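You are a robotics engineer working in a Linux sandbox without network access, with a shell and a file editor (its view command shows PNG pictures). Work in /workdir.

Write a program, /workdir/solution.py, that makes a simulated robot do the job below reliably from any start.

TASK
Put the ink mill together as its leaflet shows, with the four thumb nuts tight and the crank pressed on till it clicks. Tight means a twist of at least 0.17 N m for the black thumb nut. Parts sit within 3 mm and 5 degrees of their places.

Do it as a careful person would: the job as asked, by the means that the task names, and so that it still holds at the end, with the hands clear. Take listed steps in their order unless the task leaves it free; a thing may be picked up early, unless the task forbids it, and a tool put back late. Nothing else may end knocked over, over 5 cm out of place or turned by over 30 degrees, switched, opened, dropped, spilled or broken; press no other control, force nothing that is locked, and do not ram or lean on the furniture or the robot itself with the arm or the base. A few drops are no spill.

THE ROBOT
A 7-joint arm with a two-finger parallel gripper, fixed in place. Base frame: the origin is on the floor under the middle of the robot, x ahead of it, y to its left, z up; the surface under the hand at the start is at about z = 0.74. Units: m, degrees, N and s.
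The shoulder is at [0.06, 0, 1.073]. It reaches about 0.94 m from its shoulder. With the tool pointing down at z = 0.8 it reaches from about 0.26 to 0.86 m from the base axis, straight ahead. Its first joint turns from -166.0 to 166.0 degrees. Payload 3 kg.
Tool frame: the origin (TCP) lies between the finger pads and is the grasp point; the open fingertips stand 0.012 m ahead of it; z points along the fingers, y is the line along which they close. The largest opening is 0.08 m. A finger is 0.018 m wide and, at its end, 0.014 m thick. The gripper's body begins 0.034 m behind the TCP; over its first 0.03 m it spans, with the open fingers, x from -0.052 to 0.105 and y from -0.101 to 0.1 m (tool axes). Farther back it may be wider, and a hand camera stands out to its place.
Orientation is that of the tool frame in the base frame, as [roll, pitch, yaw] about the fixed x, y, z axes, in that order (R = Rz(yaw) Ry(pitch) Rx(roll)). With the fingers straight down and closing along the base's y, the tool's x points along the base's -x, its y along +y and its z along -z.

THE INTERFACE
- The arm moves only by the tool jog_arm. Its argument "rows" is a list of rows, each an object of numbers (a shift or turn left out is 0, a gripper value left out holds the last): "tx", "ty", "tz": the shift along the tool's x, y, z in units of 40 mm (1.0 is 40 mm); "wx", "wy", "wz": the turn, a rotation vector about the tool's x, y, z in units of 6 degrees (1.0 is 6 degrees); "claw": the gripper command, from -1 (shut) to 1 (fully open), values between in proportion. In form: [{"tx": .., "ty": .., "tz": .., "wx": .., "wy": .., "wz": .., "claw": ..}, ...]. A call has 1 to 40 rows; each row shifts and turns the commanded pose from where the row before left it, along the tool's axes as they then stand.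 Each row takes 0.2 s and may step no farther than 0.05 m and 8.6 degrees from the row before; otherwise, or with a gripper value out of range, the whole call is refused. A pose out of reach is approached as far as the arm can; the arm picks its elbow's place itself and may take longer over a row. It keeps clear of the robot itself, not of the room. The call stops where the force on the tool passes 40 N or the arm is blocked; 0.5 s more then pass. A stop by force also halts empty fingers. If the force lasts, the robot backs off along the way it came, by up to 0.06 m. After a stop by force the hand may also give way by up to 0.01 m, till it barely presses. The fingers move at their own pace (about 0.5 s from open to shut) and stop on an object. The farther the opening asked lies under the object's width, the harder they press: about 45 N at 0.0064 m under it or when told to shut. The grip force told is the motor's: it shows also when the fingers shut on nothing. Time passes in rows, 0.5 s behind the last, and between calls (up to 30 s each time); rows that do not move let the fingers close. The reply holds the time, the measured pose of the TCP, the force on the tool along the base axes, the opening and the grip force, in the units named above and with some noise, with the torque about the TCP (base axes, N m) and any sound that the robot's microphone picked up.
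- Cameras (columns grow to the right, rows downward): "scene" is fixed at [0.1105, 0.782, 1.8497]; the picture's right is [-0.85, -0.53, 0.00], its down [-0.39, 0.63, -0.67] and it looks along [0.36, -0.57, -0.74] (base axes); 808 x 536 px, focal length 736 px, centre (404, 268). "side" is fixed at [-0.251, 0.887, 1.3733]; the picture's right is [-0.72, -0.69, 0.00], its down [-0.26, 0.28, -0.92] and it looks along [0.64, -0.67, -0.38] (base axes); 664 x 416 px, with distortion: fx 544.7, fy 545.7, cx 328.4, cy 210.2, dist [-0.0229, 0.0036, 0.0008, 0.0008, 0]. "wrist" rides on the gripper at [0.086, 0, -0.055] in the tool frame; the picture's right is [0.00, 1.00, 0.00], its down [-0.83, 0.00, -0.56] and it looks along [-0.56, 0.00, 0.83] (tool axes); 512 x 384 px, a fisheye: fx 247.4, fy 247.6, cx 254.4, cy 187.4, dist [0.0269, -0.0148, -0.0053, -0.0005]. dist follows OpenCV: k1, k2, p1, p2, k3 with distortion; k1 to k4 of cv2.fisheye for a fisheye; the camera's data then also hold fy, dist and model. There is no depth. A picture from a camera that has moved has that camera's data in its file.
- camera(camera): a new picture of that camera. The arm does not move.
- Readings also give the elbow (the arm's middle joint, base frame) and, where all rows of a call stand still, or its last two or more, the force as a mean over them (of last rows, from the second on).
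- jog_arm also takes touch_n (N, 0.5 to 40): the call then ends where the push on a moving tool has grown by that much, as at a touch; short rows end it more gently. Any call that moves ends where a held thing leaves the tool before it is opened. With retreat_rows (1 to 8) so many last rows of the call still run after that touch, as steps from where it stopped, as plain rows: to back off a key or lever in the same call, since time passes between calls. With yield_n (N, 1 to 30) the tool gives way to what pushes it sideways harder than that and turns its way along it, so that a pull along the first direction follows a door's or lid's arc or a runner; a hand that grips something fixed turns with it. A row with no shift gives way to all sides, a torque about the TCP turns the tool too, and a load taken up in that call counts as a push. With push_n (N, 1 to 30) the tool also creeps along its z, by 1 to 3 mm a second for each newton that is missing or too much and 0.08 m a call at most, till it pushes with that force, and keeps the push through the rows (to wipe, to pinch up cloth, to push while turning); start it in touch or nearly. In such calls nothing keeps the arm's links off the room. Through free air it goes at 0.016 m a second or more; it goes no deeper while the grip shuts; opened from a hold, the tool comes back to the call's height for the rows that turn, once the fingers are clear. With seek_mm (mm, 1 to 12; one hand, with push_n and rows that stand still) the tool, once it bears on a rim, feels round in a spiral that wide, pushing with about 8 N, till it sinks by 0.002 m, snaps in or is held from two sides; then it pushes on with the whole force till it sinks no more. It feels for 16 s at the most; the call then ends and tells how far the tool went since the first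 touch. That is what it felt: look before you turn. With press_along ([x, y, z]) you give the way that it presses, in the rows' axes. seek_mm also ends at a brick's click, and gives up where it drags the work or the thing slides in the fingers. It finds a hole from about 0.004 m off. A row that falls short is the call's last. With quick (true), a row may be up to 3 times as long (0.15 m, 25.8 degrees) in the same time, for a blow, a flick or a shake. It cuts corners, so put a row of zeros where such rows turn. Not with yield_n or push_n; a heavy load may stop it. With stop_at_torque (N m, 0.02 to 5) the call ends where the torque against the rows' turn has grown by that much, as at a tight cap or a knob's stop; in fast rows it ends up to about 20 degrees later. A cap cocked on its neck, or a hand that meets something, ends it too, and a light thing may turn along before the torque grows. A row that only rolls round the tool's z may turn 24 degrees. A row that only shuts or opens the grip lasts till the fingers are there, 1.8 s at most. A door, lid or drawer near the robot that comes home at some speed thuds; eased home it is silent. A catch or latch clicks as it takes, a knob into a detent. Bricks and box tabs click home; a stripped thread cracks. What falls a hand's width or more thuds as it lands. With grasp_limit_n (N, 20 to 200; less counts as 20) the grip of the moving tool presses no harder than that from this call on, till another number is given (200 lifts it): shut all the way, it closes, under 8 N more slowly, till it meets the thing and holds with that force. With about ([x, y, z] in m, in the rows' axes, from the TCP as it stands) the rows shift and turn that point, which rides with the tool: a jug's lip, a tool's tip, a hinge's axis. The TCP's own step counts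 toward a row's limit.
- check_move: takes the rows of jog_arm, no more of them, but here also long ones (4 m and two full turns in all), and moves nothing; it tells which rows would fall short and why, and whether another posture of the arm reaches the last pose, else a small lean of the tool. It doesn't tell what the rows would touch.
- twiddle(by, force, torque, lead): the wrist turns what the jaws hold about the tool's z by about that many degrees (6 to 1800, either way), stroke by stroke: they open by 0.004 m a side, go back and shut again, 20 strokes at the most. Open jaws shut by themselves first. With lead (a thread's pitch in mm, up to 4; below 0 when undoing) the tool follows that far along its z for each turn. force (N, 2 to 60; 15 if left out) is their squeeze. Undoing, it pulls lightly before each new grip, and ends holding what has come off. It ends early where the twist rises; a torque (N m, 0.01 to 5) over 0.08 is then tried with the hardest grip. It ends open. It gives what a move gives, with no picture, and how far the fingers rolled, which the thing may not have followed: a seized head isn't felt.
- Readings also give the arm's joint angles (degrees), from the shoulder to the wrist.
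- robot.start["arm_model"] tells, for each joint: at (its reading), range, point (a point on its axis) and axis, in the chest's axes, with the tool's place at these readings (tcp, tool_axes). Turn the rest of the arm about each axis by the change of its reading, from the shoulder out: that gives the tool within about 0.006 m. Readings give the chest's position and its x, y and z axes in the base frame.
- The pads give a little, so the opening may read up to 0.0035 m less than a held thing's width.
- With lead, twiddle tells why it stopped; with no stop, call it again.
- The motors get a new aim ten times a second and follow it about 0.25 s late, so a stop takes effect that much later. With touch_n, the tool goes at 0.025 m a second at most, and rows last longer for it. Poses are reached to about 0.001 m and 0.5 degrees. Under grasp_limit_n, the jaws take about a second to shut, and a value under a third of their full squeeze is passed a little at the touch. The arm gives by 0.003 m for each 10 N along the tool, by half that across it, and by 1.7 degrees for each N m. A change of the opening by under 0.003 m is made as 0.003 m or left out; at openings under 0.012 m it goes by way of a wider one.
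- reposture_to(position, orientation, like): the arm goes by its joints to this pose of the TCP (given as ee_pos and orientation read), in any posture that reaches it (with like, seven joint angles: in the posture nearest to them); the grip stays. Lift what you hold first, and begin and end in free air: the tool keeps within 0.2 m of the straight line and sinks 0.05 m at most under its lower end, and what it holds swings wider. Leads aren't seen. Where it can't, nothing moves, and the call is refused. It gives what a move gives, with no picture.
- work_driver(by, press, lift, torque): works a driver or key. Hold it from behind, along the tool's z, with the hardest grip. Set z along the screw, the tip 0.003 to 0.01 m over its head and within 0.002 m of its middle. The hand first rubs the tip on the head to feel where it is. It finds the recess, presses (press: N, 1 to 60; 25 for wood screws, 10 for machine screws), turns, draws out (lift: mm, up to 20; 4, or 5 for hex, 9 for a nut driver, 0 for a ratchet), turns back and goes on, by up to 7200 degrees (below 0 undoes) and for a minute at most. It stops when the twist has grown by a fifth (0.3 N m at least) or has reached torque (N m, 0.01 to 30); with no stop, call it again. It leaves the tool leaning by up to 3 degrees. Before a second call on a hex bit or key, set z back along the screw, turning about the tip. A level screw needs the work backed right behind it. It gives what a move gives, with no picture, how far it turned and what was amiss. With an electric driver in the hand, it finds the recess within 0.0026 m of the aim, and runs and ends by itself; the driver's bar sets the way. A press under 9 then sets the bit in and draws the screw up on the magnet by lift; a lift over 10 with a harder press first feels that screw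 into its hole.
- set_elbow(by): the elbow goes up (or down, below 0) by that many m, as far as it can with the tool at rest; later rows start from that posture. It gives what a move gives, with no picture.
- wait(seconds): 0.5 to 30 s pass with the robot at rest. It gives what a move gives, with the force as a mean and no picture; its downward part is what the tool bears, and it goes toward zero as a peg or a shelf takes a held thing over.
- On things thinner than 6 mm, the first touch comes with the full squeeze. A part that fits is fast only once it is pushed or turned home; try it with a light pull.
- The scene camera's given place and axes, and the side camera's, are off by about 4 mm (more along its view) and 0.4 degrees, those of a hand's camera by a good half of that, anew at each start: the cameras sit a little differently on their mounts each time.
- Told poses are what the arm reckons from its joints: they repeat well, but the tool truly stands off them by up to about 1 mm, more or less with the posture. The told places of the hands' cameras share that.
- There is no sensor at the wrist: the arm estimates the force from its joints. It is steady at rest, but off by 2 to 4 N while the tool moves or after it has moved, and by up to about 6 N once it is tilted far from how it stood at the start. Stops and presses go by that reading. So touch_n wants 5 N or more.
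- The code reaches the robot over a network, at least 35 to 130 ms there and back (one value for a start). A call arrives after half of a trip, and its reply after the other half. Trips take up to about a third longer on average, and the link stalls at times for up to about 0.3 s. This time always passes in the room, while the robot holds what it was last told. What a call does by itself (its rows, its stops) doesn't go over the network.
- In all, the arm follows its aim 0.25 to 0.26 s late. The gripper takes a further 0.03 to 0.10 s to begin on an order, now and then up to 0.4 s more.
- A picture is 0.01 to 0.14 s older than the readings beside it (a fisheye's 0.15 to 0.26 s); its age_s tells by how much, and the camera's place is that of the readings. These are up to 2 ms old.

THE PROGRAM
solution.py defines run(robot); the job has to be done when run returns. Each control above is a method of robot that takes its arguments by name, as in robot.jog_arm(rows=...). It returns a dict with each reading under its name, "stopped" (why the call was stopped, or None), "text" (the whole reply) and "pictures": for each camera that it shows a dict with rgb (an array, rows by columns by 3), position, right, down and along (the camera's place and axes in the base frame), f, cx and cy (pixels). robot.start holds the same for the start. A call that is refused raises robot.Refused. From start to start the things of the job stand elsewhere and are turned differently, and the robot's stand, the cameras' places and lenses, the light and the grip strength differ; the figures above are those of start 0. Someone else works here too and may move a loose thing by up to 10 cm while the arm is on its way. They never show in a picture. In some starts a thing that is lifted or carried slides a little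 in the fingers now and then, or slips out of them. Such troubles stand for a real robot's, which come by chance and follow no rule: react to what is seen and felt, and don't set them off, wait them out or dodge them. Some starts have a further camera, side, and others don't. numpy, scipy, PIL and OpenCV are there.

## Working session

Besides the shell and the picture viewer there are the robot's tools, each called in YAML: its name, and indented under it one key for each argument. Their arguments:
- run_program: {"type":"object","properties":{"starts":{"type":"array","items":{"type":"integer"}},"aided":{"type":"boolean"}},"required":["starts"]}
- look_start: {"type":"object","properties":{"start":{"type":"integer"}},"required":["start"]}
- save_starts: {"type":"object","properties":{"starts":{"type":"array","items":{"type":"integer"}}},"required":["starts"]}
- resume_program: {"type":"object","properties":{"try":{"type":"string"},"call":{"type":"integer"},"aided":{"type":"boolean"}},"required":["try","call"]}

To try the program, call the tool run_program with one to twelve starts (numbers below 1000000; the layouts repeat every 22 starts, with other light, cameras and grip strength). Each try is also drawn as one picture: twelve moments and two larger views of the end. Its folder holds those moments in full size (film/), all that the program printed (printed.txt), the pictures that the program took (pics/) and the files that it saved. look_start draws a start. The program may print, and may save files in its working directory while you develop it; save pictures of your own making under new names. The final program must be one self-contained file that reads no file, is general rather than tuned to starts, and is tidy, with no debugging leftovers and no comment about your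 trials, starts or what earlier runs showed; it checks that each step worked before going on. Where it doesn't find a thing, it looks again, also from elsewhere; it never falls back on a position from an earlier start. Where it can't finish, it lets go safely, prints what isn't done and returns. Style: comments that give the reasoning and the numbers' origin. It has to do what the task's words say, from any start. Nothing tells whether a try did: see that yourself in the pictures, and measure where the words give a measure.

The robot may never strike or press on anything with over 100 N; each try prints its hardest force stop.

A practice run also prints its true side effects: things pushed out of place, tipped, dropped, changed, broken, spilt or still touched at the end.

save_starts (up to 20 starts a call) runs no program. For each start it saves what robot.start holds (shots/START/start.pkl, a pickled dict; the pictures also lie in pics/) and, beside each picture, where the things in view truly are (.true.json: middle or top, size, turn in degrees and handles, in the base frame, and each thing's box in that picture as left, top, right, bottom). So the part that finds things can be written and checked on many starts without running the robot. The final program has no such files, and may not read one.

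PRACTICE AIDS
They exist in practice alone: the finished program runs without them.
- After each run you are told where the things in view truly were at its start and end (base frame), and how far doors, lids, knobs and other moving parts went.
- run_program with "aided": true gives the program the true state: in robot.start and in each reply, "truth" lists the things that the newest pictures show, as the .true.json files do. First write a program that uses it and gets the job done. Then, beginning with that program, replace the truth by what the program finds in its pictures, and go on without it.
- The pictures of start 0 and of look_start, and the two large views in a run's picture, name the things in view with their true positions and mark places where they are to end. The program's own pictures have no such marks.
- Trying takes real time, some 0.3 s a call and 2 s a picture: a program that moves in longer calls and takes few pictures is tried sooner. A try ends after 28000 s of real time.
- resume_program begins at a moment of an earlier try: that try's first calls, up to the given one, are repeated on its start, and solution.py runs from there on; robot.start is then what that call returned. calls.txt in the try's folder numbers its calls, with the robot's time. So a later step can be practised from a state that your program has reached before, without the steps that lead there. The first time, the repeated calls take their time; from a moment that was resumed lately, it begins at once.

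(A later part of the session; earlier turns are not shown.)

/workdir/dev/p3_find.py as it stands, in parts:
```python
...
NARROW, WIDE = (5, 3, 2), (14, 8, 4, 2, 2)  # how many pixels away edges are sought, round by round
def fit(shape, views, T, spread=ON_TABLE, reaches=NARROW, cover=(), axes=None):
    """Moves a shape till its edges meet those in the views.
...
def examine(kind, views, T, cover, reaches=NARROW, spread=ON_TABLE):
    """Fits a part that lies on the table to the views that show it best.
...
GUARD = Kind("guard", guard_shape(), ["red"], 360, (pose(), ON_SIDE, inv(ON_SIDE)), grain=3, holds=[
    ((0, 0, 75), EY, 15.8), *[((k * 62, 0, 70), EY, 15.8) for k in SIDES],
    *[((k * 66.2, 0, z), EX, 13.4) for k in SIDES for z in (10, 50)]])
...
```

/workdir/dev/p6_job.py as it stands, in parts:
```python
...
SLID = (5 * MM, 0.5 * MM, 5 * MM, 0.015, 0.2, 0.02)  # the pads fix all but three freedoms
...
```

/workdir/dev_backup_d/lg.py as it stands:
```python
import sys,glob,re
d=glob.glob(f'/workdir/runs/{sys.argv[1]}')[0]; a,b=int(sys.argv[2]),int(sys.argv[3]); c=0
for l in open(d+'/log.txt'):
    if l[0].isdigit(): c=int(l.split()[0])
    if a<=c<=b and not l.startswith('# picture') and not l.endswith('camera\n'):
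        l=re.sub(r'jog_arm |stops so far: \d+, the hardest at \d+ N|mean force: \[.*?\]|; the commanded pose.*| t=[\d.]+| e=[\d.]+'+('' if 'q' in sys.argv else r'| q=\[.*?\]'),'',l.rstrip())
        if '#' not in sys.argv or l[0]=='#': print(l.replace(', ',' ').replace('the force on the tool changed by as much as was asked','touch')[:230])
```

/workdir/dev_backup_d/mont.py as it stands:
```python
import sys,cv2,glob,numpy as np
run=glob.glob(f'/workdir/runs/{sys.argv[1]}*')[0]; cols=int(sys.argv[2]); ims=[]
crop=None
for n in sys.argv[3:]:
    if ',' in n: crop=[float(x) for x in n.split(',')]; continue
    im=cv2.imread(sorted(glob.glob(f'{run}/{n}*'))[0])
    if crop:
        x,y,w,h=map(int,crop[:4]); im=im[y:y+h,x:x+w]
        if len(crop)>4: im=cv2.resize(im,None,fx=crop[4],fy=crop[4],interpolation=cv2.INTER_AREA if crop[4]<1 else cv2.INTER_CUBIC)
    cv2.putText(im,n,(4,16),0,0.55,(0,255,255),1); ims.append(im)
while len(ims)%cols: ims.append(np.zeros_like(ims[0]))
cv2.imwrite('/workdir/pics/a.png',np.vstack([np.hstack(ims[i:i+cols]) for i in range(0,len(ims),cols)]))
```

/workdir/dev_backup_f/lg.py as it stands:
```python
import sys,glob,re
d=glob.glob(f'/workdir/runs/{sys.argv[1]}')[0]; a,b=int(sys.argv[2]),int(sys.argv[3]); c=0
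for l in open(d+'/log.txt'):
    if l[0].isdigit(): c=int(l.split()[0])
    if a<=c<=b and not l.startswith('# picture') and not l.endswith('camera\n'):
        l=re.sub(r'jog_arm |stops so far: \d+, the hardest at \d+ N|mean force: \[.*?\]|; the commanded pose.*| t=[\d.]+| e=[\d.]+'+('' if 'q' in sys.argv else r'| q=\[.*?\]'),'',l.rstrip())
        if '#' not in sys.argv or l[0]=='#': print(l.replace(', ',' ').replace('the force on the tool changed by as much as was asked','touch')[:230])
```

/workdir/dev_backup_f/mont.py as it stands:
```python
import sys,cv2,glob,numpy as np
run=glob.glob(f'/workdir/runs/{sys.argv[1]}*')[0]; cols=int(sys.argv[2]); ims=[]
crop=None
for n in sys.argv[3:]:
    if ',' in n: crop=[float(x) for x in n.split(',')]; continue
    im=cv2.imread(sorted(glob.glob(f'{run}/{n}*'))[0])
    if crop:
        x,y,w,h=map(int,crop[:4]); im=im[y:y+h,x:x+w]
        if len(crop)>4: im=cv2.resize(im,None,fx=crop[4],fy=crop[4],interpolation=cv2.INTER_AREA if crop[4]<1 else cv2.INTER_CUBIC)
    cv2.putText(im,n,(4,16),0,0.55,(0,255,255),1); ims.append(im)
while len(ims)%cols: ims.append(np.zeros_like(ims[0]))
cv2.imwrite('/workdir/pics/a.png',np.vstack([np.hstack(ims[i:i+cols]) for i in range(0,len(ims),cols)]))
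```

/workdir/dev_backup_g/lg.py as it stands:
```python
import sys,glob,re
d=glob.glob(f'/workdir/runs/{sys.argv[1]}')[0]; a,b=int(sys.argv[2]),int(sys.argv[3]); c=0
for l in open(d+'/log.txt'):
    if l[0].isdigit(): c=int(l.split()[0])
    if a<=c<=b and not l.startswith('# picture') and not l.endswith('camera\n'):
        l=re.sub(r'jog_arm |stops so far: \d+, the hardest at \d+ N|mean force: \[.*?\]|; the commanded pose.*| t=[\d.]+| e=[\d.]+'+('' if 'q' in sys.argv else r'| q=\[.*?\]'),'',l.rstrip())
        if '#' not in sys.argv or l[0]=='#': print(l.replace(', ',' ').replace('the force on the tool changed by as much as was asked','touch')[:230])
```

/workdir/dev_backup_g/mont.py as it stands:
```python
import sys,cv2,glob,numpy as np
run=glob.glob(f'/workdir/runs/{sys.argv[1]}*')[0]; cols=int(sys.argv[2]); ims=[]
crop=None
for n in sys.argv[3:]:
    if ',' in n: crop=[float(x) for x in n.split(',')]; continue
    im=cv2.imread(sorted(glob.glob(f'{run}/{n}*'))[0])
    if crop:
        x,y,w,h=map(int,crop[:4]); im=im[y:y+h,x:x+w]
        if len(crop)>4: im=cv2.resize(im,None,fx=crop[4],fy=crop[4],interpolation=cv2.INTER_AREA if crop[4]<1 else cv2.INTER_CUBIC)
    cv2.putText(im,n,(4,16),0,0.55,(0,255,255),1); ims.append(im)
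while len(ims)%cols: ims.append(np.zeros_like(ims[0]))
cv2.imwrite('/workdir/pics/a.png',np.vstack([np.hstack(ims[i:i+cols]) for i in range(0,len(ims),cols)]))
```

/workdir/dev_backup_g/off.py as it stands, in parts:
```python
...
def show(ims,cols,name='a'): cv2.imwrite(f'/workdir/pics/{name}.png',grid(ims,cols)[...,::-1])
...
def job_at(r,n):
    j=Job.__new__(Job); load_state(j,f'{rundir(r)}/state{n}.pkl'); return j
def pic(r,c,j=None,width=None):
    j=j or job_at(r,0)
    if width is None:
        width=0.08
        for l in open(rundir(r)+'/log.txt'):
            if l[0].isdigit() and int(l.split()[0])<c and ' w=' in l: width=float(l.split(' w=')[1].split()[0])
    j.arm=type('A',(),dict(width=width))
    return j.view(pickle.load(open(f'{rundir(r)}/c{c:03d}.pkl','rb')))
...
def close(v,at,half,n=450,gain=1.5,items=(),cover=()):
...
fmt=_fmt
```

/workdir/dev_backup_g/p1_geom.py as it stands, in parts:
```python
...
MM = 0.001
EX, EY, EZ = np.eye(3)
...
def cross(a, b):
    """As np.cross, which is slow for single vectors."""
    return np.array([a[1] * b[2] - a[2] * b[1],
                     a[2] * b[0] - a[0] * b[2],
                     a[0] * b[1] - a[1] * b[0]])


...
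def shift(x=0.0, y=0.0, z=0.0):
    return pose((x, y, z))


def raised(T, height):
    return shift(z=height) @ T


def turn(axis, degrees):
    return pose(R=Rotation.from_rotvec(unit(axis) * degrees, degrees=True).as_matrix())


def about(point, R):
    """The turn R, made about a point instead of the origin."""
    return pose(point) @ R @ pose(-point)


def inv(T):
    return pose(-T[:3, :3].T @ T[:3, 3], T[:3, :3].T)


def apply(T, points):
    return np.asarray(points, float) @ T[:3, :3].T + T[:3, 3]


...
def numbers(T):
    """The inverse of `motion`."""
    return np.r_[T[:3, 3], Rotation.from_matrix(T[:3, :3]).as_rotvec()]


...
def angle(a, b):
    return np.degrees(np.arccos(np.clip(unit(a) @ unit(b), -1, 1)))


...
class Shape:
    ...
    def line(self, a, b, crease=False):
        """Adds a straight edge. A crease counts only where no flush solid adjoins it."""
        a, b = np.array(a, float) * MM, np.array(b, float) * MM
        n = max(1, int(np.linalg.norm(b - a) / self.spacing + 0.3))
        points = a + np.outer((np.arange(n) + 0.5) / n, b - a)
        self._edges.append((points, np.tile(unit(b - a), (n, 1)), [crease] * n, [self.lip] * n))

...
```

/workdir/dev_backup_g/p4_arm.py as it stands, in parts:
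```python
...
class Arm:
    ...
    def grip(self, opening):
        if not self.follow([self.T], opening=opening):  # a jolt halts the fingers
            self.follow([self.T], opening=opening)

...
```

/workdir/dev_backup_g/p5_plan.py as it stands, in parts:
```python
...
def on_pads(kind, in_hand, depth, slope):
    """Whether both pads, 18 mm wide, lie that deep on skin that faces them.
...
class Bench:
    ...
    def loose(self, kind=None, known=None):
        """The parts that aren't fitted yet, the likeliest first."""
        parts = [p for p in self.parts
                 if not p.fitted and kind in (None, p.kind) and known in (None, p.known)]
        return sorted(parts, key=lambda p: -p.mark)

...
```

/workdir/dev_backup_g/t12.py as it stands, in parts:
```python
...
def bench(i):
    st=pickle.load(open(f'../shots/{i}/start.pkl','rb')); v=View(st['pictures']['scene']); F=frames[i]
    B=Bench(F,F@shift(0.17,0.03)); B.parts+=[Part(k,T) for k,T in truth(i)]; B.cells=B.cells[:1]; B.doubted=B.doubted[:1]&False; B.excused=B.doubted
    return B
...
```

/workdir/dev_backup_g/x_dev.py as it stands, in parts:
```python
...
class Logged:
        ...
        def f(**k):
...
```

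```bash
cd /workdir/dev && cat p5_plan.py
```

```text
# ---------------------------------------------------------------- planning

WORK_AREA = 0.5  # round the frame; the neighbour's things stand beyond it
AMPLE = 12 * MM  # room for the hand that covers the errors of the arm and of the pictures
RELEASE = 3 * MM  # how far each finger backs off a seated part
TALLEST = 0.135  # the finished mill (115 mm) and some air
HOVER = 0.055  # over a grip: the fingertips clear the part and the camera is near it
NEARBY = (0.03, 20)  # m and degrees: so short a way is gone straight
LINE_UP = 18  # mm before its narrow fit, where a part stops to be looked at: room for a slide

# Plans are weighed by cost. One point is 7 mm less room than the 10 mm that
# are wanted, or 10 degrees of skew, or 33 degrees of lean.
DETOUR = 5.0  # taking a part twice
AWKWARD = 0.7 * DETOUR  # from here on it pays to look for something better

# Manners of gripping: by how many degrees the line of closing is turned and
# tilted off the part's own, and by how many mm the hand stays back. The bolder
# ones are for the rim of the arm's reach, and are only tried above a cost.
SQUARE = [(0, 0, 0)]
SKEWED = [(0, 0, 7), (0, 0, 11), (0, 0, 19), *sorted({
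    (k * twist, j * tilt, back) for j in SIDES for k in SIDES for twist, tilt, back in (
        (0, 8, 0), (0, 16, 0), (0, 24, 0), (0, 32, 0), (15, 0, 0), (15, 12, 0), (15, 24, 0),
        (30, 0, 0), (30, 12, 0), (15, 0, 17), (30, 0, 17))})]
SHALLOW = [(twist, tilt, 7) for twist in range(-30, 31, 6) for tilt in range(-28, 29, 4)]
MANNERS = ((SQUARE, 0), (SKEWED, AWKWARD), (SHALLOW, 2 * DETOUR))
LEANS = range(-60, 61, 10)  # about the line of closing; beyond, the hand's body meets the table


@dataclasses.dataclass(eq=False)
class Part:
    kind: Kind
    T: np.ndarray
    mark: float = 1.0
    known: bool = True  # there is no doubt what it is and which way round it lies
    studied: bool = False  # it has been looked at from close by
    surveyed: bool = False  # so has what stands round it
    fitted: bool = False  # it is in the mill, or isn't to be moved at all
    jams: int = 0  # how often it wouldn't go in with its present grip
    faults: int = 0  # how often it was seen to sit badly in the mill
    detours: int = 0  # how often it was put down, upright, for a new grip
    failed: list = dataclasses.field(default_factory=list)  # grips that didn't work


@dataclasses.dataclass(eq=False)
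class Seat:
    """A part's place in the mill's axes, and how it goes in."""
    kind: Kind
    at: tuple  # mm
    entry: float  # mm before that place, where the narrow fit begins
    turns: tuple = (pose(), turn(EZ, 180))  # the turns of the part that are all the same
    way: tuple = (0, 0, -1)
    short: float = 0.0  # mm before that place, where the fingers have to let go
    proud: float = 0.0  # mm before that place, from where it is screwed or clicked home
    tilt: float = 21.0  # the most that the tool may lean there

    def poses(self, frame):
        return [frame @ pose(np.array(self.at) * MM) @ R for R in self.turns]

    def before(self, frame, mm):
        """The shift from the seat to so many mm before it."""
        return pose(-mm * MM * frame[:3, :3] @ self.way)


@dataclasses.dataclass
class Plan:
    part: Part
    cost: float
    grip: np.ndarray  # the tool's pose at the part
    width: float
    opening: float
    in_hand: np.ndarray  # the part's pose in the tool's axes, once the jaws have squared it
    goal: np.ndarray = None  # the part's pose when it is let go
    rest: np.ndarray = None  # where it then lies on the table; None if the goal is its seat


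def leaflet_steps():
    """The seats in the order of the leaflet. The nuts are done up crosswise.

    Each entry is the depth of the slot, stud, pin or bore that guides the part.
    """
    rolls = tuple(turn(EY, a) for a in range(-40, 41, 10))
    spins = tuple(turn(EZ, a) for a in range(0, 360, 30))
    return [
        # Lower down a wall hides the dish from the camera; the fingers meet the ribs round it.
        Seat(DISH, (-PITCH, 0, BASE_TOP), 22, short=0.5),
        *[Seat(BLOCK, (x, k * WALL_Y, SLOT_FLOOR), WALL_TOP - SLOT_FLOOR)
          for k in SIDES for x in (PITCH, 0, -PITCH)],
        *[Seat(ROLLER, (x, 0, AXLE_Z), 14, rolls) for x in (PITCH, -PITCH)],
        Seat(DRIVE, (0, 0, AXLE_Z), 14, rolls),
        Seat(BAR, (0, -WALL_Y, WALL_TOP), STUD_TOP - WALL_TOP),
        # A finger meets the gears here; the bar slides the rest of the way down its studs.
        Seat(BAR, (0, WALL_Y, WALL_TOP), STUD_TOP - WALL_TOP, short=10.5),
        *[Seat(NUT, (j * STUD_X, k * WALL_Y, BAR_TOP), STUD_TOP - BAR_TOP, spins, proud=7, tilt=4)
          for j, k in ((-1, -1), (1, 1), (1, -1), (-1, 1))],
        Seat(HOPPER, (PITCH / 2, 0, BAR_TOP), 10),
        Seat(GUARD, (0, GUARD_Y, BASE_TOP), 20, (pose(),), short=10),  # a finger meets the bar
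        Seat(CRANK, (0, -68, AXLE_Z), 15, (ON_END, inv(ON_END), pose()), way=(0, 1, 0), proud=7),
    ]


def cheapest(plans):
    return min(filter(None, plans), key=lambda plan: plan.cost, default=None)


def on_pads(kind, in_hand, depth, slope):
    """Whether both pads, 18 mm wide, lie that deep on skin that faces them.

    Skin that slopes toward the hand by more than `slope` doesn't count.
    """
    skin, normals = apply(in_hand, kind.skin), kind.normals @ in_hand[:3, :3].T
    facing = normals[(np.abs(skin[:, 0]) < 0.009) & (skin[:, 2] < FINGERTIP - depth)
                     & (normals[:, 2] > -slope), 1]
    return np.any(facing > 0.6) and np.any(facing < -0.6)


def releases(plan):
    """Ways to let a held part go over the table: the cost, its pose then, and its pose at rest.

    Near the table the hand can't lean far. So a part that is being stood up
    may be let go a little early and a little high, to topple the rest of the way.
    """
    kind, y, hand = plan.part.kind, plan.grip[:3, 1], hand_shape(plan.opening).corners
    level = unit(y * (1, 1, 0))
    held = turn(cross(y, level), angle(y, level)) @ plan.grip @ plan.in_hand
    for low, below, above in kind.rests_about(held, level):
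        rest = kind.on_table(turn(level, low) @ held)
        # A rest that a nudge would upset is none, and the hand can't come from under the table.
        if min(below, above) < 4 or angle((rest @ inv(plan.in_hand))[:3, 2], -EZ) > 95:
            continue
        for early in range(-35, 36, 5):
            if -0.75 * below <= early <= 0.75 * above:
                goal = kind.on_table(about(apply(rest, kind.centre), turn(level, early)) @ rest)
                T = goal @ inv(plan.in_hand)
                lean, least = angle(T[:3, 2], -EZ), TABLE_Z + np.where(hand[:, 2] < 0, 5, 0.5) * MM
                drop = max(0, np.max(least - apply(T, hand)[:, 2]))
                if drop < 0.01 and lean < 61:
                    # Lying on its side costs two detours; toppling by 35 degrees, one.
                    cost = (0.11 * kind.tilt(rest) + 0.004 * early ** 2
                            + 0.3 * drop / MM + 0.01 * lean)
                    yield cost, raised(goal, drop), rest


class Bench:
    """What is known to stand on the table, and the ways of the hand between it."""

    def __init__(self, frame, leaflet):
        self.frame = Part(FRAME, frame, fitted=True)
        self.leaflet = Part(LEAFLET, leaflet, fitted=True)
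        self.parts, self.edges = [self.frame, self.leaflet], []
        # Cells of 1 cm that may hold something unknown, such as the neighbour's
        # things. A cell is struck out once the table has been seen through it.
        cells = np.mgrid[-0.7:0.7:0.01, -0.7:0.7:0.01, 0.008:0.13:0.01].reshape(3, -1).T
        cells = apply(frame, cells)
        self.cells = cells[np.linalg.norm(cells[:, :2] - SHOULDER[:2], axis=1) < 1.0]
        self.doubted = np.zeros(len(self.cells), bool)  # it was seen, and not clear
        self.excused = np.zeros(len(self.cells), bool)  # it was seen against a known thing

    def cover(self, but=None):
        """The known things as posed shapes."""
        return [(p.kind.shape, p.T) for p in self.parts if p is not but]

    def loose(self, kind=None, known=None):
        """The parts that aren't fitted yet, the likeliest first."""
        parts = [p for p in self.parts
                 if not p.fitted and kind in (None, p.kind) and known in (None, p.known)]
        return sorted(parts, key=lambda p: -p.mark)

    def on_mill(self, part):
        """Whether some of the part lies over the frame's base."""
        points = apply(inv(self.frame.T) @ part.T, part.kind.points) * (1, 1, 0)
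        return FRAME.shape.depth(points + (0, 0, MM)).max() > 0

    def is_far(self, T):
        return np.linalg.norm((T - self.frame.T)[:2, 3]) > WORK_AREA

    def inside_edges(self, points, walls=False):
        """How far the points keep from the table's edges. Any but the robot's own may be a wall."""
        return min((-apply(inv(edge), points)[..., 0].max() for edge in self.edges
                    if not walls or apply(inv(edge), SHOULDER)[0] < 0), default=np.inf)

    def carve(self, view):
        """Strikes out the cells through which this view shows bare table."""
        grid = view.grid(4)
        known = covered(view, view.on_level(grid.reshape(-1, 2), TABLE_Z), self.cover(), 5 * MM)
        known = cv2.resize(np.float32(known).reshape(grid.shape[:2]), tuple(view.size)) > 0
        clear = cv2.erode(np.uint8(colour_maps(view)["table"]), np.ones((2, 2), np.uint8)) > 0
        pixels = view.project(self.cells)
        seen = view.inside(pixels) & shows(view, "open", pixels)
        u, v = np.clip(np.rint(pixels).astype(int), 0, view.size - 1).T
        keep = ~(seen & clear[v, u] & ~known[v, u])
        self.cells, self.doubted = self.cells[keep], (self.doubted | seen)[keep]
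        self.excused = (self.excused | seen & known[v, u])[keep]

    def room(self, T, opening, but=None):
        """How far hand and forearm keep from the table, walls and known things, up to AMPLE."""
        hand, back = hand_shape(round(opening, 3)), inv(T)
        corners, (elbow, wrist) = apply(T, hand.corners), posture(T)[:2]
        way = unit(elbow - wrist)

        def away(points):
            off = points - wrist - np.outer(np.maximum((points - wrist) @ way, 0), way)
            return np.minimum(-hand.depth(apply(back, points)),
                              np.linalg.norm(off, axis=1) - FOREARM_RADIUS)

        # The fingertips have to come near the table; the rest should keep off it.
        least = min(AMPLE, corners[hand.corners[:, 2] < 0, 2].min() - TABLE_Z - 3 * MM,
                    self.inside_edges(corners, walls=True),
                    min(wrist[2] - TABLE_Z, self.inside_edges(wrist, walls=True)) - FOREARM_RADIUS)
        parts = [part for part in self.parts if part is not but]
        for part, far in zip(parts, away(np.array([apply(p.T, p.kind.middle) for p in parts]))):
            margin = 5 * MM * (part is self.leaflet)  # its top is seen from afar only
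            if least > max(far - part.kind.radius - margin, 0):
                points = apply(part.T, part.kind.points[::4 if part is self.leaflet else 1])
                points = points[points[:, 2] > corners[:, 2].min() - AMPLE]
                least = min(least, away(points).min(initial=1) - margin)
        return least

    def hits(self, T, opening):
        """How many of the cells that may hold something unknown lie in the hand at T."""
        cells = self.cells[self.doubted & ~self.excused]
        cells = cells[np.abs(cells - T[:3, 3]).max(1) < 0.2]
        return np.sum(hand_shape(round(opening, 3)).depth(apply(inv(T), cells)) > -3 * MM)

    def cost(self, T, opening, but=None, least=1.5 * MM):
        """What speaks against having the hand at T; infinite where it can't be there.

        Some 15 doubtful cells are worth a detour, since a few may be shadows. Those
        that are left after a survey from all sides are real, and count four times.
        """
        if not within_reach(T) or (room := self.room(T, opening, but)) < least:
            return np.inf
        hits = self.hits(T, opening) * (1 + 3 * but.surveyed + len(but.failed) if but else 1)
        return 0.15 * max(0, 10 - room / MM) + 0.5 * hits ** 0.85 + 0.5 * (not within_reach(T, -1))

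    def grip(self, part, hold, T, back):
        """The grip on a hold with the tool turned as in T and drawn back by so many mm, or None."""
        kind, (at, axis, width) = part.kind, hold
        at, line, y = apply(part.T, at), part.T[:3, :3] @ axis, T[:3, 1]
        line = line * np.sign(line @ y)
        skew, level = angle(line, y), abs(y[2]) < 0.01
        if skew > 41:  # from 45 degrees on the jaws would turn it the other way
            return None
        squared = about(at, turn(cross(line, y), skew)) @ part.T
        # A leaning fingertip reaches lower with its corner, so the hand stays higher.
        higher = level * (FINGERTIP * (-T[2, 2] - 1) + 0.009 * abs(T[2, 0]))
        T = raised(pose(at, T[:3, :3]), higher) @ shift(z=-back * MM)
        if (not all(within_reach(raised(T, up)) for up in (0.01, HOVER))
                or any(alike(T, B, 0.015, 15) for B in part.failed)):
            return None
        skin = apply(inv(T) @ part.T, kind.skin)
        between = skin[(np.abs(skin[:, 0]) < 0.01) & (skin[:, 2] < FINGERTIP)
                       & (np.abs(skin[:, 1]) < width / 2 + 0.012), 1]
        needed = width if skew < 1 else 2 * np.abs(between).max(initial=width / 2)
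        # The jaws open less where room is short; under 12 mm they would swing wider first.
        for play in (7 * MM, 4 * MM, 2.5 * MM):
            opening = round(min(max(needed + 2 * play, 0.013), WIDEST), 3)
            hand, depth = hand_shape(opening), min(3 * MM, width)
            low = apply(T, hand.corners[hand.corners[:, 2] > 0])[:, 2].min()
            grip = T @ shift(z=max(TABLE_Z + 2 * MM - low, 0) / T[2, 2])
            lying, in_hand = inv(grip) @ part.T, inv(grip) @ squared
            # A round thing that is held above its middle would be squeezed out.
            if not (on_pads(kind, lying, depth, 1) and on_pads(kind, in_hand, depth, 0.1)):
                continue
            # The dish's shape is solid, so a finger inside its thin wall isn't tested.
            if width > 3 * MM and hand.depth(apply(lying, kind.points)).max() > -MM:
                continue
            cost = self.cost(grip, opening, part) + 0.1 * (7 - play / MM)
            if cost < np.inf:
                if level and skew > 3 and any(overlap(kind, squared, *thing, 0)
                                              for thing in self.cover(part)):
                    return None  # in giving way it would hit a neighbour
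                cost += 0.03 * angle(T[:3, 2], -EZ) + 0.1 * skew + 0.2 * back
                cost += DETOUR * (kind is NUT and skew > 12)  # its low head would be squeezed out
                return Plan(part, cost, grip, width, opening, in_hand)
        return None

    def grips(self, part, manner):
        """The ways to take a part where it lies.

        The hand may always lean about the line of closing. With a skew that
        line is also turned or tilted, and the part gives way as the jaws shut.
        """
        found = []
        for rank, hold in enumerate(part.kind.holds):
            line = part.T[:3, :3] @ hold[1]
            if abs(line[2]) > 0.75:  # one finger would have to get under the part
                continue
            all_round = (part.kind in (NUT, HOPPER) and not hold[0][:2].any()
                         and abs(part.T[2, 2]) > 0.9)
            for side, (twist, tilt, back), lean in itertools.product(SIDES, manner, LEANS):
                if twist and all_round:
                    continue
                y = apply(turn(EZ, twist), unit(side * line * (1, 1, 0)))
                T = turn(y, lean) @ pose(R=np.array([cross(y, -EZ), y, -EZ]).T) @ turn(EX, tilt)
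                if plan := self.grip(part, hold, T, back):
                    plan.cost += 0.3 * (rank > 0 and not all_round)
                    # Held at a slant, the hopper shows the camera only one of its holes.
                    plan.cost += part.kind is HOPPER and np.abs(hold[1]).max() < 0.99
                    found.append(plan)
        return found

    def direct(self, seat, grips):
        """The best grip that also suits the seat, or None."""
        best, frame = None, self.frame.T
        for plan, goal in itertools.product(grips, seat.poses(frame)):
            T = seat.before(frame, seat.short) @ goal @ inv(plan.in_hand)
            lean = angle(T[:3, 2], -EZ)
            cost = plan.cost + 0.06 * lean
            if lean > seat.tilt or plan.width < 0.01 or (best and cost >= best.cost):
                continue
            # A nut has to turn about the tool's axis, and the hand has most
            # room for that with its camera on the robot's side.
            if seat.kind is NUT and (np.hypot(*plan.in_hand[:2, 3]) > 2.5 * MM
                                     or abs(polar(T)[5]) > 31):
                continue
            if seat.kind is CRANK and np.linalg.norm(plan.in_hand[:3, 3]) > 0.03:
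                continue  # only a hold on the hub pushes it straight
            opening = plan.width + 2 * RELEASE
            cost += max(self.cost(seat.before(frame, mm) @ T, opening, plan.part, MM / 2)
                        for mm in (0, seat.entry + LINE_UP - seat.short))
            if cost < (best.cost if best else np.inf):
                best = dataclasses.replace(plan, cost=cost, goal=goal, rest=None)
        return best

    def free_spots(self, part):
        """Places on bare table at a handy distance, the roomiest first."""
        bearing = heading(self.frame.T[:3, 3] - SHOULDER)
        spots = np.array([from_polar((r, bearing + a, TABLE_Z, 0, 0, 0))[:3, 3]
                          for r in np.arange(0.40, 0.73, 0.02) for a in range(-40, 41, 2)])
        taken = [apply(p.T, p.kind.points[::5]) for p in self.parts if p is not part]
        taken = np.concatenate([*taken, self.cells[self.cells[:, 2] < TABLE_Z + 0.01]])
        free = cKDTree(taken[:, :2]).query(spots[:, :2])[0] - part.kind.radius
        # The hand reaches 0.11 m sideways, from 4 cm up.
        roomy = cKDTree(taken[taken[:, 2] > TABLE_Z + 0.04, :2]).query(spots[:, :2])[0] - 0.08
        merit = (np.minimum(np.minimum(free, roomy), 0.05)
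                 - 0.03 * np.linalg.norm(spots - part.T[:3, 3], axis=1))
        return [spots[k] for k in np.argsort(-merit) if free[k] > 0.01][:24:6]

    def aside(self, seat, grips):
        """The best way to put a part down on a free spot, upright or nearer to it; or None.

        If it can, it is left turned as in its seat, so that the next grip suits both.
        """
        if not grips:
            return None
        best, part = None, grips[0].part
        ways = [(plan.cost + cost + DETOUR * (1 + part.detours), plan, goal, rest)
                for plan in grips for cost, goal, rest in releases(plan)]
        ways.sort(key=lambda way: way[0])
        wanted = [T[:3, :3] for T in seat.poses(self.frame.T)] if seat.kind is part.kind else []
        for (least, plan, goal, rest), spot, yaw in itertools.product(
                ways[:60], self.free_spots(part), range(0, 360, 30)):
            if best and least >= best.cost:
                break
            there = shift(*spot[:2]) @ turn(EZ, yaw) @ shift(*-apply(rest, part.kind.middle)[:2])
            goal, rest = there @ goal, there @ rest
            cost = least + 0.001 * min(yaw, 360 - yaw) + 0.25 * min(
                (3 - np.sum(R * rest[:3, :3]) for R in wanted), default=0)
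            if not best or cost < best.cost:
                cost += self.cost(goal @ inv(plan.in_hand), plan.opening, part)
                if cost < (best.cost if best else np.inf):
                    best = dataclasses.replace(plan, cost=cost, goal=goal, rest=rest)
        return best

    def plan(self, parts, seat, near=None):
        """Takes one of the parts straight to the seat if that is handy, else to a better place.

        Grips `near` the given one are preferred, so that the hand doesn't waver.
        """
        best = None
        for manner, above in MANNERS:
            if best and best.cost < above:
                break
            grips = [self.grips(part, manner) for part in parts]
            for plan in itertools.chain(*grips):
                plan.cost += near is not None and not alike(plan.grip, near, 0.015, 12)
            fitting = [plan for plan in itertools.chain(*grips) if plan.part.kind is seat.kind]
            best = cheapest([best, self.direct(seat, sorted(fitting, key=lambda plan: plan.cost))])
            if not best or best.cost > DETOUR:
                best = cheapest([best, *(self.aside(seat, some) for some in grips)])
        return best

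    def make_way(self, part, seat):
        """A plan to move a neighbour that keeps the hand from the part, or None."""
        plans = []
        for other in self.loose(known=True):
            apart = np.linalg.norm((other.T - part.T)[:2, 3]) - other.kind.radius - part.kind.radius
            if other is not part and apart < WIDEST:
                self.parts.remove(other)
                freed = self.grips(part, SQUARE) or self.grips(part, SKEWED)
                self.parts.append(other)
                if freed:
                    plans.append(self.plan([other], seat))
        return cheapest(plans)

    def above(self, T, spins):
        """Free poses 0.21 m over a place, or as near to it as the arm gets: one for each spin."""
        far, bearing = polar(T)[:2]
        for spin in spins:
            for pull in (0, 0.05, 0.1, 0.15):
                distance = np.clip(far, 0.32, 0.77) - pull  # the arm's range at that height
                T = from_polar((distance, bearing, TABLE_Z + 0.21, 0, 0, spin))
                if self.cost(T, WIDEST, least=0.01) < np.inf:
                    yield T
                    break

    def overlooks(self, spin):
        """Free poses for views of the whole work area, which overlap by about half."""
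        for x, y in ((0, 0), (0, 1), (-1, 1), (-1, 0), (-1, -1), (0, -1)):
            yield from self.above(self.frame.T @ shift(0.25 * x - 0.02, 0.27 * y), [spin])

    def viewpoints(self, part):
        """Free poses from which the camera sees a part close up: broadside, and then at a slant.

        The camera looks past the fingers, so the hand stands 35 mm to the part's side.
        """
        x, y, _ = apply(part.T, part.kind.middle)
        top = apply(part.T, part.kind.shape.corners)[:, 2].max()
        for turns in ((90, 270), (30, 150, 210, 330)):
            stops = []
            for a, up in itertools.product(turns, (0.05, 0.09, 0.14)):
                over = shift(x, y, top + up) @ turn(EZ, heading(part.T[:3, 0]) + a) @ shift(-0.035)
                for pull in np.arange(0, 0.25, 0.04):
                    T = from_polar(polar(over @ DOWN) - (pull, 0, 0, 0, 0, 0))
                    stops.append((self.cost(T, WIDEST, least=0.01) + 20 * (up + pull), T))
            cost, T = min(stops, key=lambda stop: stop[0])
            if cost < np.inf:
                yield T

    def route(self, A, B, opening, held=None):
        """Rows from A to B: up, across in an arc round the robot, and down; or None.

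        The way is drawn in toward the robot or raised till it has room. `held` is a plan.
        """
        load = apply(held.in_hand, held.part.kind.shape.corners) if held else np.zeros((1, 3))
        hang = max(FINGERTIP, *(np.max(T[2, 3] - apply(T, load)[:, 2]) for T in (A, B)))
        a, b, best = polar(A), polar(B), None
        tries = [(0, 0)] if alike(A, B, *NEARBY) else []
        tries += [(TABLE_Z + TALLEST + hang + more, pull)
                  for more in (0, 0.06) for pull in (0, 0.06, 0.12, 0.2)]
        for height, pull in tries:
            stops = []
            if height:
                tops = [eased(np.r_[x[:2], max(height, min(a[2], b[2])), x[3:]]) for x in (a, b)]
                inner = [np.r_[max(x[0] - pull, min(x[0], 0.4)), x[1:]] for x in tops]
                stops = [tops[0], *inner, tops[1]]
            poses = curved(a, *stops, b)
            room = AMPLE
            for T in poses[:-1]:
                if T[2, 3] > height - MM:
                    room = min(room, self.room(T, opening, held and held.part),
                               -LEAFLET.shape.depth(apply(inv(self.leaflet.T) @ T, load)).max(),
                               1 if within_reach(T, 1) else -1)
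            if not best or room > best[0]:
                best = room, poses
            if room >= AMPLE:
                break
        return [*best[1], B] if best[0] > 0 else None
```

```bash
cd /workdir/dev && cat p4_arm.py
```

```text
# ---------------------------------------------------------------- the arm

DOWN = pose(R=np.diag([-1.0, 1.0, -1.0]))  # fingers down, camera on the side of -x
FINGERTIP, WIDEST = 0.012, 0.08  # beyond the TCP, and the jaws' opening, by the task
FLANGE_TO_TCP, WRIST_OFFSET = 0.21, 0.088  # from the arm model's joint axes
UPPER_ARM, FOREARM = 0.3266, 0.3928  # shoulder to elbow to wrist
FOREARM_RADIUS = 0.075  # from the fixed cameras' pictures, with some air
LONGEST = 0.7145  # of the two together, with the elbow still bent the right way
TOUCH = 6  # N; the force reading is off by up to 4 N in motion
WARY = {"touch_n": 2 * TOUCH}  # on a long way it drifts by more


def posture(T):
    """The elbow and the wrist's centre, and the angles of joints 6 and 7, with the tool at T.

    This is the posture of longest reach: elbow up, wrist on the shoulder's side.
    """
    axis = T[:3, 2]
    top = T[:3, 3] - FLANGE_TO_TCP * axis
    toward = unit(SHOULDER - top - ((SHOULDER - top) @ axis) * axis)
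    wrist = top + WRIST_OFFSET * toward
    reach = np.linalg.norm(wrist - SHOULDER)
    out = (wrist - SHOULDER) / reach
    along = np.clip((UPPER_ARM ** 2 - FOREARM ** 2 + reach ** 2) / (2 * reach),  # law of cosines
                    -UPPER_ARM, UPPER_ARM)
    elbow = (SHOULDER + along * out
             + np.sqrt(UPPER_ARM ** 2 - along ** 2) * unit((axis @ out) * out - axis))
    forearm = unit(wrist - elbow)
    bend = np.degrees(np.arctan2(-forearm @ toward, forearm @ axis))
    roll = np.degrees(np.arctan2(-toward @ T[:3, 1], toward @ T[:3, 0]))
    return elbow, wrist, bend, (roll + 225) % 360 - 225


def polar(T):
    """A pose as distance and bearing from the shoulder, height, lean (two numbers) and spin.

    The spin is cut where the last joint can't go, so that going from one spin
    to another never takes that joint past its ends.
    """
    bearing = heading(T[:3, 3] - SHOULDER)
    R = (turn(EZ, -bearing) @ T)[:3, :3]
    lean = unit(np.cross(-EZ, R[:, 2])) * angle(-EZ, R[:, 2])
    spin = heading(-(Rotation.from_rotvec(-lean, degrees=True).apply(R[:, 0])))
    return np.array([np.linalg.norm((T[:3, 3] - SHOULDER)[:2]), bearing, T[2, 3], *lean[:2],
                     (spin + 135) % 360 - 135])


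def from_polar(x):
    lean = pose(R=Rotation.from_rotvec((x[3], x[4], 0), degrees=True).as_matrix())
    return (shift(*SHOULDER[:2], x[2]) @ turn(EZ, x[1]) @ shift(x[0]) @ lean
            @ turn(EZ, x[5]) @ DOWN)


def straight(A, B, step, degrees=7.0):
    """Poses on the straight way from A (left out) to B."""
    distance, turned = gap(A, B)
    n = max(1, int(np.ceil(max(distance / step, turned / degrees))))
    x = numbers(inv(A) @ B)
    return [A @ motion(x * k / n) for k in range(1, n + 1)]


def curved(*stops):
    """Poses on the way through polar stops, the first left out.

    Steps of 35 mm and 7.5 degrees stay within a row's limits of 50 mm and 8.6 degrees.
    """
    poses = []
    for x, y in zip(stops, stops[1:]):
        change = np.abs(y - x)
        far = np.linalg.norm([change[0], max(x[0], y[0]) * np.radians(change[1]), change[2]])
        turned = abs(y[1] + y[5] - x[1] - x[5]) + np.hypot(*change[3:5]) + 0.8 * change[1]
        n = int(np.ceil(max(far / 0.035, turned / 7.5) - 0.01))
        poses += [from_polar(x + (y - x) * (k + 1) / n) for k in range(n)]
    return poses


def within_reach(T, slack=0):
    """Whether the arm gets there with room left in its elbow and its last two joints.

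    The limits are the arm model's ranges less a margin. A slack of 1 loosens
    them a little, one of -1 tightens them.
    """
    _, wrist, bend, roll = posture(T)
    return (0.21 - 0.02 * slack < np.linalg.norm(wrist - SHOULDER) < LONGEST + 0.002 * slack
            and -5 < bend < 160 and abs(roll + 45) < 147 + 10 * slack)


def eased(x):
    """A polar pose, drawn in or stood up by as little as the arm needs to get there."""
    for share, pull in itertools.product((1, 0.8, 0.6, 0.4), np.arange(0, 0.05, 0.005)):
        y = x * (1, 1, 1, share, share, 1) - (pull, 0, 0, 0, 0, 0)
        if within_reach(from_polar(y)):
            return y
    return x


class Arm:
    """The robot's controls in terms of poses. `T` is the tool's measured pose."""

    def __init__(self, robot):
        self.robot, self.clicks = robot, 0
        self.read(robot.start)

    def read(self, reply):
        self.T = pose(reply["ee_pos"],
                      Rotation.from_euler("xyz", reply["orientation"], degrees=True).as_matrix())
        self.force = np.array(reply["contact_force"])  #DEV
        self.twist = -np.array(reply["wrist_torque"]) @ self.T[:3, 2]  # against a clockwise roll
        self.width, self.elbow = reply["width"], reply["elbow"]
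        self.stopped, self.text = reply["stopped"], reply["text"]
        self.clicks += "snap" in self.text or "click" in self.text

    def follow(self, poses, opening=None, **options):
        """Moves through the poses, one a row. Tells whether it came to the last.

        Rows are counted from the measured pose, so the arm's lag never adds up.
        Their units are 40 mm and 6 degrees, and a call takes 40 of them.
        """
        rows = []
        for before, after in zip([self.T, *poses], poses):
            x = numbers(inv(before) @ after)
            rows.append(dict(zip(("tx", "ty", "tz", "wx", "wy", "wz"),
                                 map(float, np.r_[x[:3] / 0.04, np.degrees(x[3:]) / 6]))))
        if opening is not None:
            rows[0]["claw"] = float(np.clip(opening / 0.04 - 1, -1, 1))
        for first in range(0, len(rows), 40):
            self.read(self.robot.jog_arm(rows=rows[first:first + 40], **options))
            if self.stopped or "out of reach" in self.text:
                return False
        return True

    def move(self, T, step=0.02, **options):
        """Goes straight to T and rests a moment, so that a picture would be a fresh one."""
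        return self.follow([*straight(self.T, T, step), T], **options)

    def swing(self, distance, bearing, height, spin=0, **options):
        """Takes the open hand, fingers down, to a polar pose: up first, or down last."""
        here, there = polar(self.T), np.array([distance, bearing, TABLE_Z + height, 0, 0, spin])
        lower = here if here[2] < there[2] else there
        corner = np.r_[lower[:2], max(here[2], there[2]), there[3:]]
        self.raise_elbow()
        self.follow([*curved(here, corner, there), from_polar(there)], WIDEST, **options)

    def feel(self, T, step=0.004, touch=TOUCH):
        """Goes straight to T unless it touches something. Tells whether the way was free."""
        return self.follow(straight(self.T, T, step), touch_n=touch)

    def settle(self, T, tolerance=0.5 * MM, degrees=0.4):
        """Nudges the tool to T. The joints stick and then jump by up to 1 mm, so nudges shrink."""
        for gain in (0.9, 0.7, 0.6, 0.5):
            if alike(self.T, T, tolerance, degrees):
                return
            self.move(self.T @ motion(gain * numbers(inv(self.T) @ T)))

    def roll(self, degrees, step=20.0):
        """Turns the tool about its own axis, clockwise as seen from behind; a row may roll 24."""
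        n = max(1, int(np.ceil(abs(degrees) / step)))
        self.read(self.robot.jog_arm(rows=[{"wz": float(degrees) / n / 6}] * n))

    def press(self, way, force, **options):
        """Pushes that way (base axes) for a second."""
        along = [float(a) for a in way @ self.T[:3, :3]]
        self.read(self.robot.jog_arm(rows=[{}] * 5, push_n=force, press_along=along, **options))

    def grip(self, opening):
        if not self.follow([self.T], opening=opening):  # a jolt halts the fingers
            self.follow([self.T], opening=opening)

    def raise_elbow(self):
        """Left to itself the elbow drifts sideways, till a joint of the shoulder is at its end."""
        if np.linalg.norm(self.elbow - posture(self.T)[0]) > 0.08:
            self.read(self.robot.set_elbow(by=0.3))
            note("elbow", np.linalg.norm(self.elbow - posture(self.T)[0]))  #DEV

    def untangle(self):
        """Takes a fresh posture with the elbow up, over all things, so that it meets nothing."""
        _, bearing, _, *turned = polar(self.T)
        self.move(raised(self.T, 0.04))
        self.move(from_polar((0.55, bearing, TABLE_Z + 0.38, *turned)), 0.03)
        T = from_polar((0.55, bearing, TABLE_Z + 0.38, 0, 0, 0))
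        try:
            self.read(self.robot.reposture_to(
                position=T[:3, 3].tolist(), like=[float(bearing), 0, 0, 105, 0, 70, -45],
                orientation=Rotation.from_matrix(T[:3, :3]).as_euler("xyz", degrees=True).tolist()))
        except self.robot.Refused:
            self.raise_elbow()
```

```bash
cd /workdir/dev && python lg.py 038_start118 1100 1231 '#' | cut -c1-200 | head -70; python mont.py 038_start118 2 0,0,1024,768,0.7 s1016near s1021held
```

```text
# TROUBLE it slipped out of the fingers
# elbow 0.0555
# TROUBLE none is to be seen
# found guard 0.881 [-0.046 -0.0305 0.0451] 45.8
# identify ((0.842 45.8) (0 45.8))
# studied guard 0.842 45.8 [0.596 0.399 0.697]
# close look guard 0.92 [0.4 0.7 -0.7 | 0.1 0.0 0.1]
# take 3.48 True 0.0158 0.031 [0.569 -26.8 0.837 21.2 -31.2 -0.951] skew 3.67 [-9.58 0 74.4]
# gripped 0.0157 [-0.8 0.6 -0.0 | -0.3 0.1 -0.2]
# in hand 0.0154 0.922 [-0.0 -0.4 -0.7 | -0.0 0.1 -0.0]
# elbow 0.164
# in hand 0.0154 0.959 [-0.1 0.1 0.1 | -0.0 0.0 -0.0]
# identify ((0.838 0.457) (0.615 0.457) (0.85 0))
# studied guard 0.85 0 [-5.46e-10 1.67e-10 1]
# close look guard 0.924 [0.2 -0.3 0.0 | 0.0 0.0 -0.0]
# take 1.17 True 0.0158 0.03 [0.461 -31.9 0.815 0 -0 10.9] skew 4.5e-16 [4.59e-08 1.86e-08 75]
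# gripped 0.0154 [-0.4 -0.8 -0.4 | -0.3 0.0 -0.0]
# in hand 0.0154 0.919 [-0.0 -0.3 1.1 | -0.2 0.0 0.1]
# in hand 0.0154 0.973 [0.4 -0.0 0.1 | -0.1 -0.0 -0.0]
# frame 0.902 [0.1 0.4 0.0 | 0.0 -0.1 0.2]
# felt -0.209 [0.4 0.4 -9.8 | 0.2 0.1 0.2] [-0.3 -0.2 -0.1]
# frame 0.91 [0.2 -0.1 0.6 | -0.0 -0.0 0.1]
# seated 1 -1.11 (0.981 1) [0.2 -0.2 -1.1 | -0.1 0.1 -0.0]
# ======== step 18 call 1212 cpu 158
# close look crank 0.829 [-0.0 1.3 0.3 | 0.1 0.0 0.0]
# take 1.35 True 0.0178 0.032 [0.745 -50.5 0.755 -7.79 6.27 51.2] skew 7.95e-16 [16.5 -1.11e-13 11.8]
# gripped 0.0174 [-0.3 0.5 0.2 | -0.1 -0.4 -0.1]
# or slid 0.815 0.829 [-0.2 0.5 -1.1 | 0.4 -1.1 -0.2]
# in hand 0.0171 0.815 [-0.4 0.4 -0.8 | 0.0 -0.2 -0.3]
# in hand 0.0171 0.877 [-0.4 0.2 0.2 | 0.1 -0.3 -0.3]
# frame 0.953 [0.2 -0.3 -0.5 | -0.0 -0.0 0.0]
# felt -1.48 [1.3 0.2 0.9 | 0.0 0.3 0.0] [-2.2 -1.9 -1.7]
# frame 0.797 [-0.0 -0.0 -0.2 | -0.0 0.0 0.0]
# seated 1 -1.08 (1 0.531) [-0.5 1.1 0.9 | 1.3 90.1 -1.7]
```

View /workdir/pics/a.png

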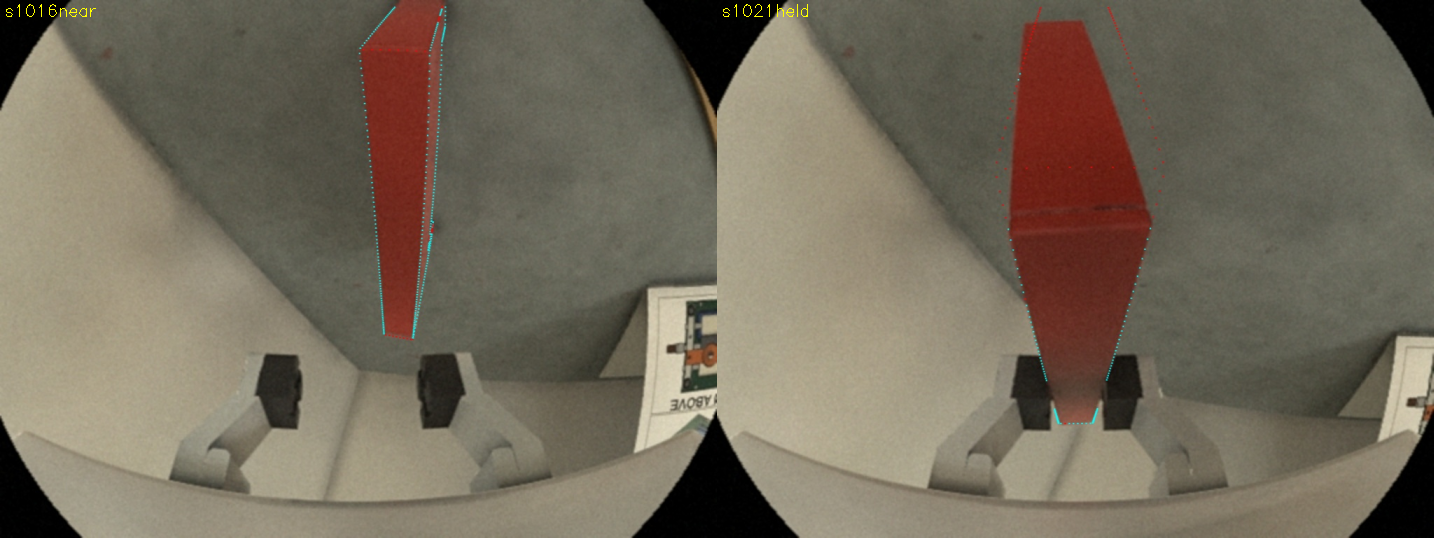

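```bash
cd /workdir/dev && cat > t.py <<'E'
from off import *
r='038_start118'
j=job_at(r,17); g=[p for p in j.bench.loose(GUARD)][0]
v0=pic(r,1016,j); 
best=max((examine(GUARD,[v0],about(apply(g.T,GUARD.middle),turn(EZ,a))@g.T,j.bench.cover(g),WIDE) for a in (0,180)),key=lambda f:f[1]); print(best[1]); g.T=best[0]
v=pic(r,1021,j,0.0154); grip=raised(v.tool,-0.0407)
at=apply(g.T,np.array([0,0,75.])*MM); line=g.T[:3,1]; y=grip[:3,1]; line=line*np.sign(line@y)
sq=about(at,turn(cross(line,y),angle(line,y)))@g.T; ih=inv(grip)@sq; print(ih[:3,3]/MM); ih[1,3]=0
cover=j.bench.cover(g)
out=[]
for a in range(-60,61,15):
  row=[]
  for x in (0,-7,7):
    for z in (0,6,12):
        T,s=fit(GUARD.shape,[v],v.tool@shift(x*MM,0,z*MM)@turn(EY,a)@ih,SLID,(10,6,4,3,2),cover,v.tool)
        row.append((s,T))
  s,T=max(row,key=lambda f:f[0]); print(a,np.array([q[0] for q in row]),fmt(numbers(inv(v.tool)@T@inv(ih))),on_pads(GUARD,inv(v.tool)@T,0,1)); out.append((s,T))
E
python t.py
```

```text
0.8862810991150892
[25.28  0.54 69.21]
-60 [0.02 0.01 0.01 0.01 0.01 0.04 0.04 0.01 0.01] [-8.7 0.1 13.4 | -0.2 -60.3 -1.4] False
-45 [0.03 0.01 0.04 0.05 0.02 0.05 0.03 0.05 0.02] [-7.9 0.4 2.3 | -0.1 -37.4 -0.3] True
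-30 [0.07 0.08 0.06 0.06 0.04 0.04 0.1  0.07 0.03] [8.1 0.0 0.3 | -0.0 -25.6 -0.1] True
-15 [0.19 0.12 0.11 0.19 0.15 0.14 0.09 0.06 0.04] [-6.8 0.3 -0.9 | -0.5 -13.5 1.4] True
0 [0.51 0.53 0.49 0.31 0.43 0.42 0.52 0.52 0.42] [0.9 0.1 6.0 | 0.4 1.3 -0.3] True
15 [0.23 0.35 0.28 0.32 0.29 0.14 0.17 0.19 0.22] [-0.7 -0.0 10.9 | 1.4 18.2 -0.5] True
30 [0.02 0.04 0.35 0.04 0.25 0.28 0.03 0.04 0.19] [1.7 0.1 11.7 | 0.0 28.5 0.6] True
45 [0.03 0.   0.07 0.03 0.05 0.07 0.   0.   0.02] [0.0 0.0 12.3 | 0.5 45.4 0.1] True
60 [0.   0.   0.   0.03 0.08 0.01 0.   0.   0.  ] [-4.4 0.0 9.8 | -0.1 62.3 -0.0] True
```

```bash
cd /workdir/dev && cat >> t.py <<'E'
print()
out=[]
for a in range(-45,46,15):
  for x in range(-42,43,14):
    for z in (-8,0,8,16):
        T,s=fit(GUARD.shape,[v],v.tool@shift(x*MM,0,z*MM)@turn(EY,a)@ih,SLID,(10,6,4,3,2),cover,v.tool)
        out.append((s,T,(a,x,z)))
out.sort(key=lambda f:-f[0])
for s,T,k in out[:8]: print(k,round(s,2),fmt(numbers(inv(v.tool)@T@inv(ih))),on_pads(GUARD,inv(v.tool)@T,0,1))
show([close(v,apply(out[0][1],GUARD.middle),0.11,600,1.3,[(GUARD.shape,out[0][1])])],1)
E
python t.py | tail -8; grep -n "def guard_shape" -A22 p2_shapes.py
```

```text
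(0, 0, 8) 0.92 [0.6 0.1 6.1 | 4.3 1.4 -1.8] True
(0, 28, -8) 0.52 [27.4 0.0 -4.5 | -0.0 1.2 -0.1] True
(0, 0, 0) 0.51 [0.6 0.1 6.2 | 0.7 1.5 -0.4] True
(0, 14, 0) 0.5 [14.3 -0.0 0.0 | 0.1 0.4 -0.1] True
(0, 42, -8) 0.5 [39.0 -0.0 -9.0 | -0.0 1.0 -0.1] True
(0, 28, 0) 0.48 [19.7 -0.1 -2.3 | 0.2 -0.2 0.1] True
(0, -14, 8) 0.38 [-10.9 0.1 11.3 | -0.1 1.9 -0.1] True
(30, -14, 16) 0.35 [-11.6 0.2 14.5 | 0.3 27.4 -0.9] True
119:def guard_shape():
120-    """Two legs, a roof and a face plate, which is on the side away from the gears."""
121-    s = Shape(2.0, "red")
122-    s.box((-59.5, 59.5), (-7.9, 7.9), (71.5, 75))
123-    s.box((-59.5, 59.5), (5.2, 7.9), (24.3, 71.5))
124-    for k in SIDES:
125-        s.box(span(k, 59.5, 72.9), (-7.9, 7.9), (0, 75))
126-    return s.done()
127-
128-
129-def crank_shape():
130-    """Handle, hub and arm. The origin is the mouth of the bore."""
131-    s = Shape(1.0, "brown")
132-    s.rod((0, -5.5, -39.6), (0, -34.6, -39.6), 6.2, 7.7, rims=())
133-    s.rod((0, -34.6, -39.6), (0, -39.6, -39.6), 7.7, 5.5, rims=(1,))
134-    s.colour = "steel"
135-    s.rod((0, 0, 0), (0, -18.8, 0), 8.9)
136-    s.arc((0, 0, 0), EX, EZ, 4.5)
137-    s.box((-6.5, 6.5), (-5.5, 0), (-46.2, -7.5))
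138-    return s.done()
139-
140-
141-def leaflet_shape():
```

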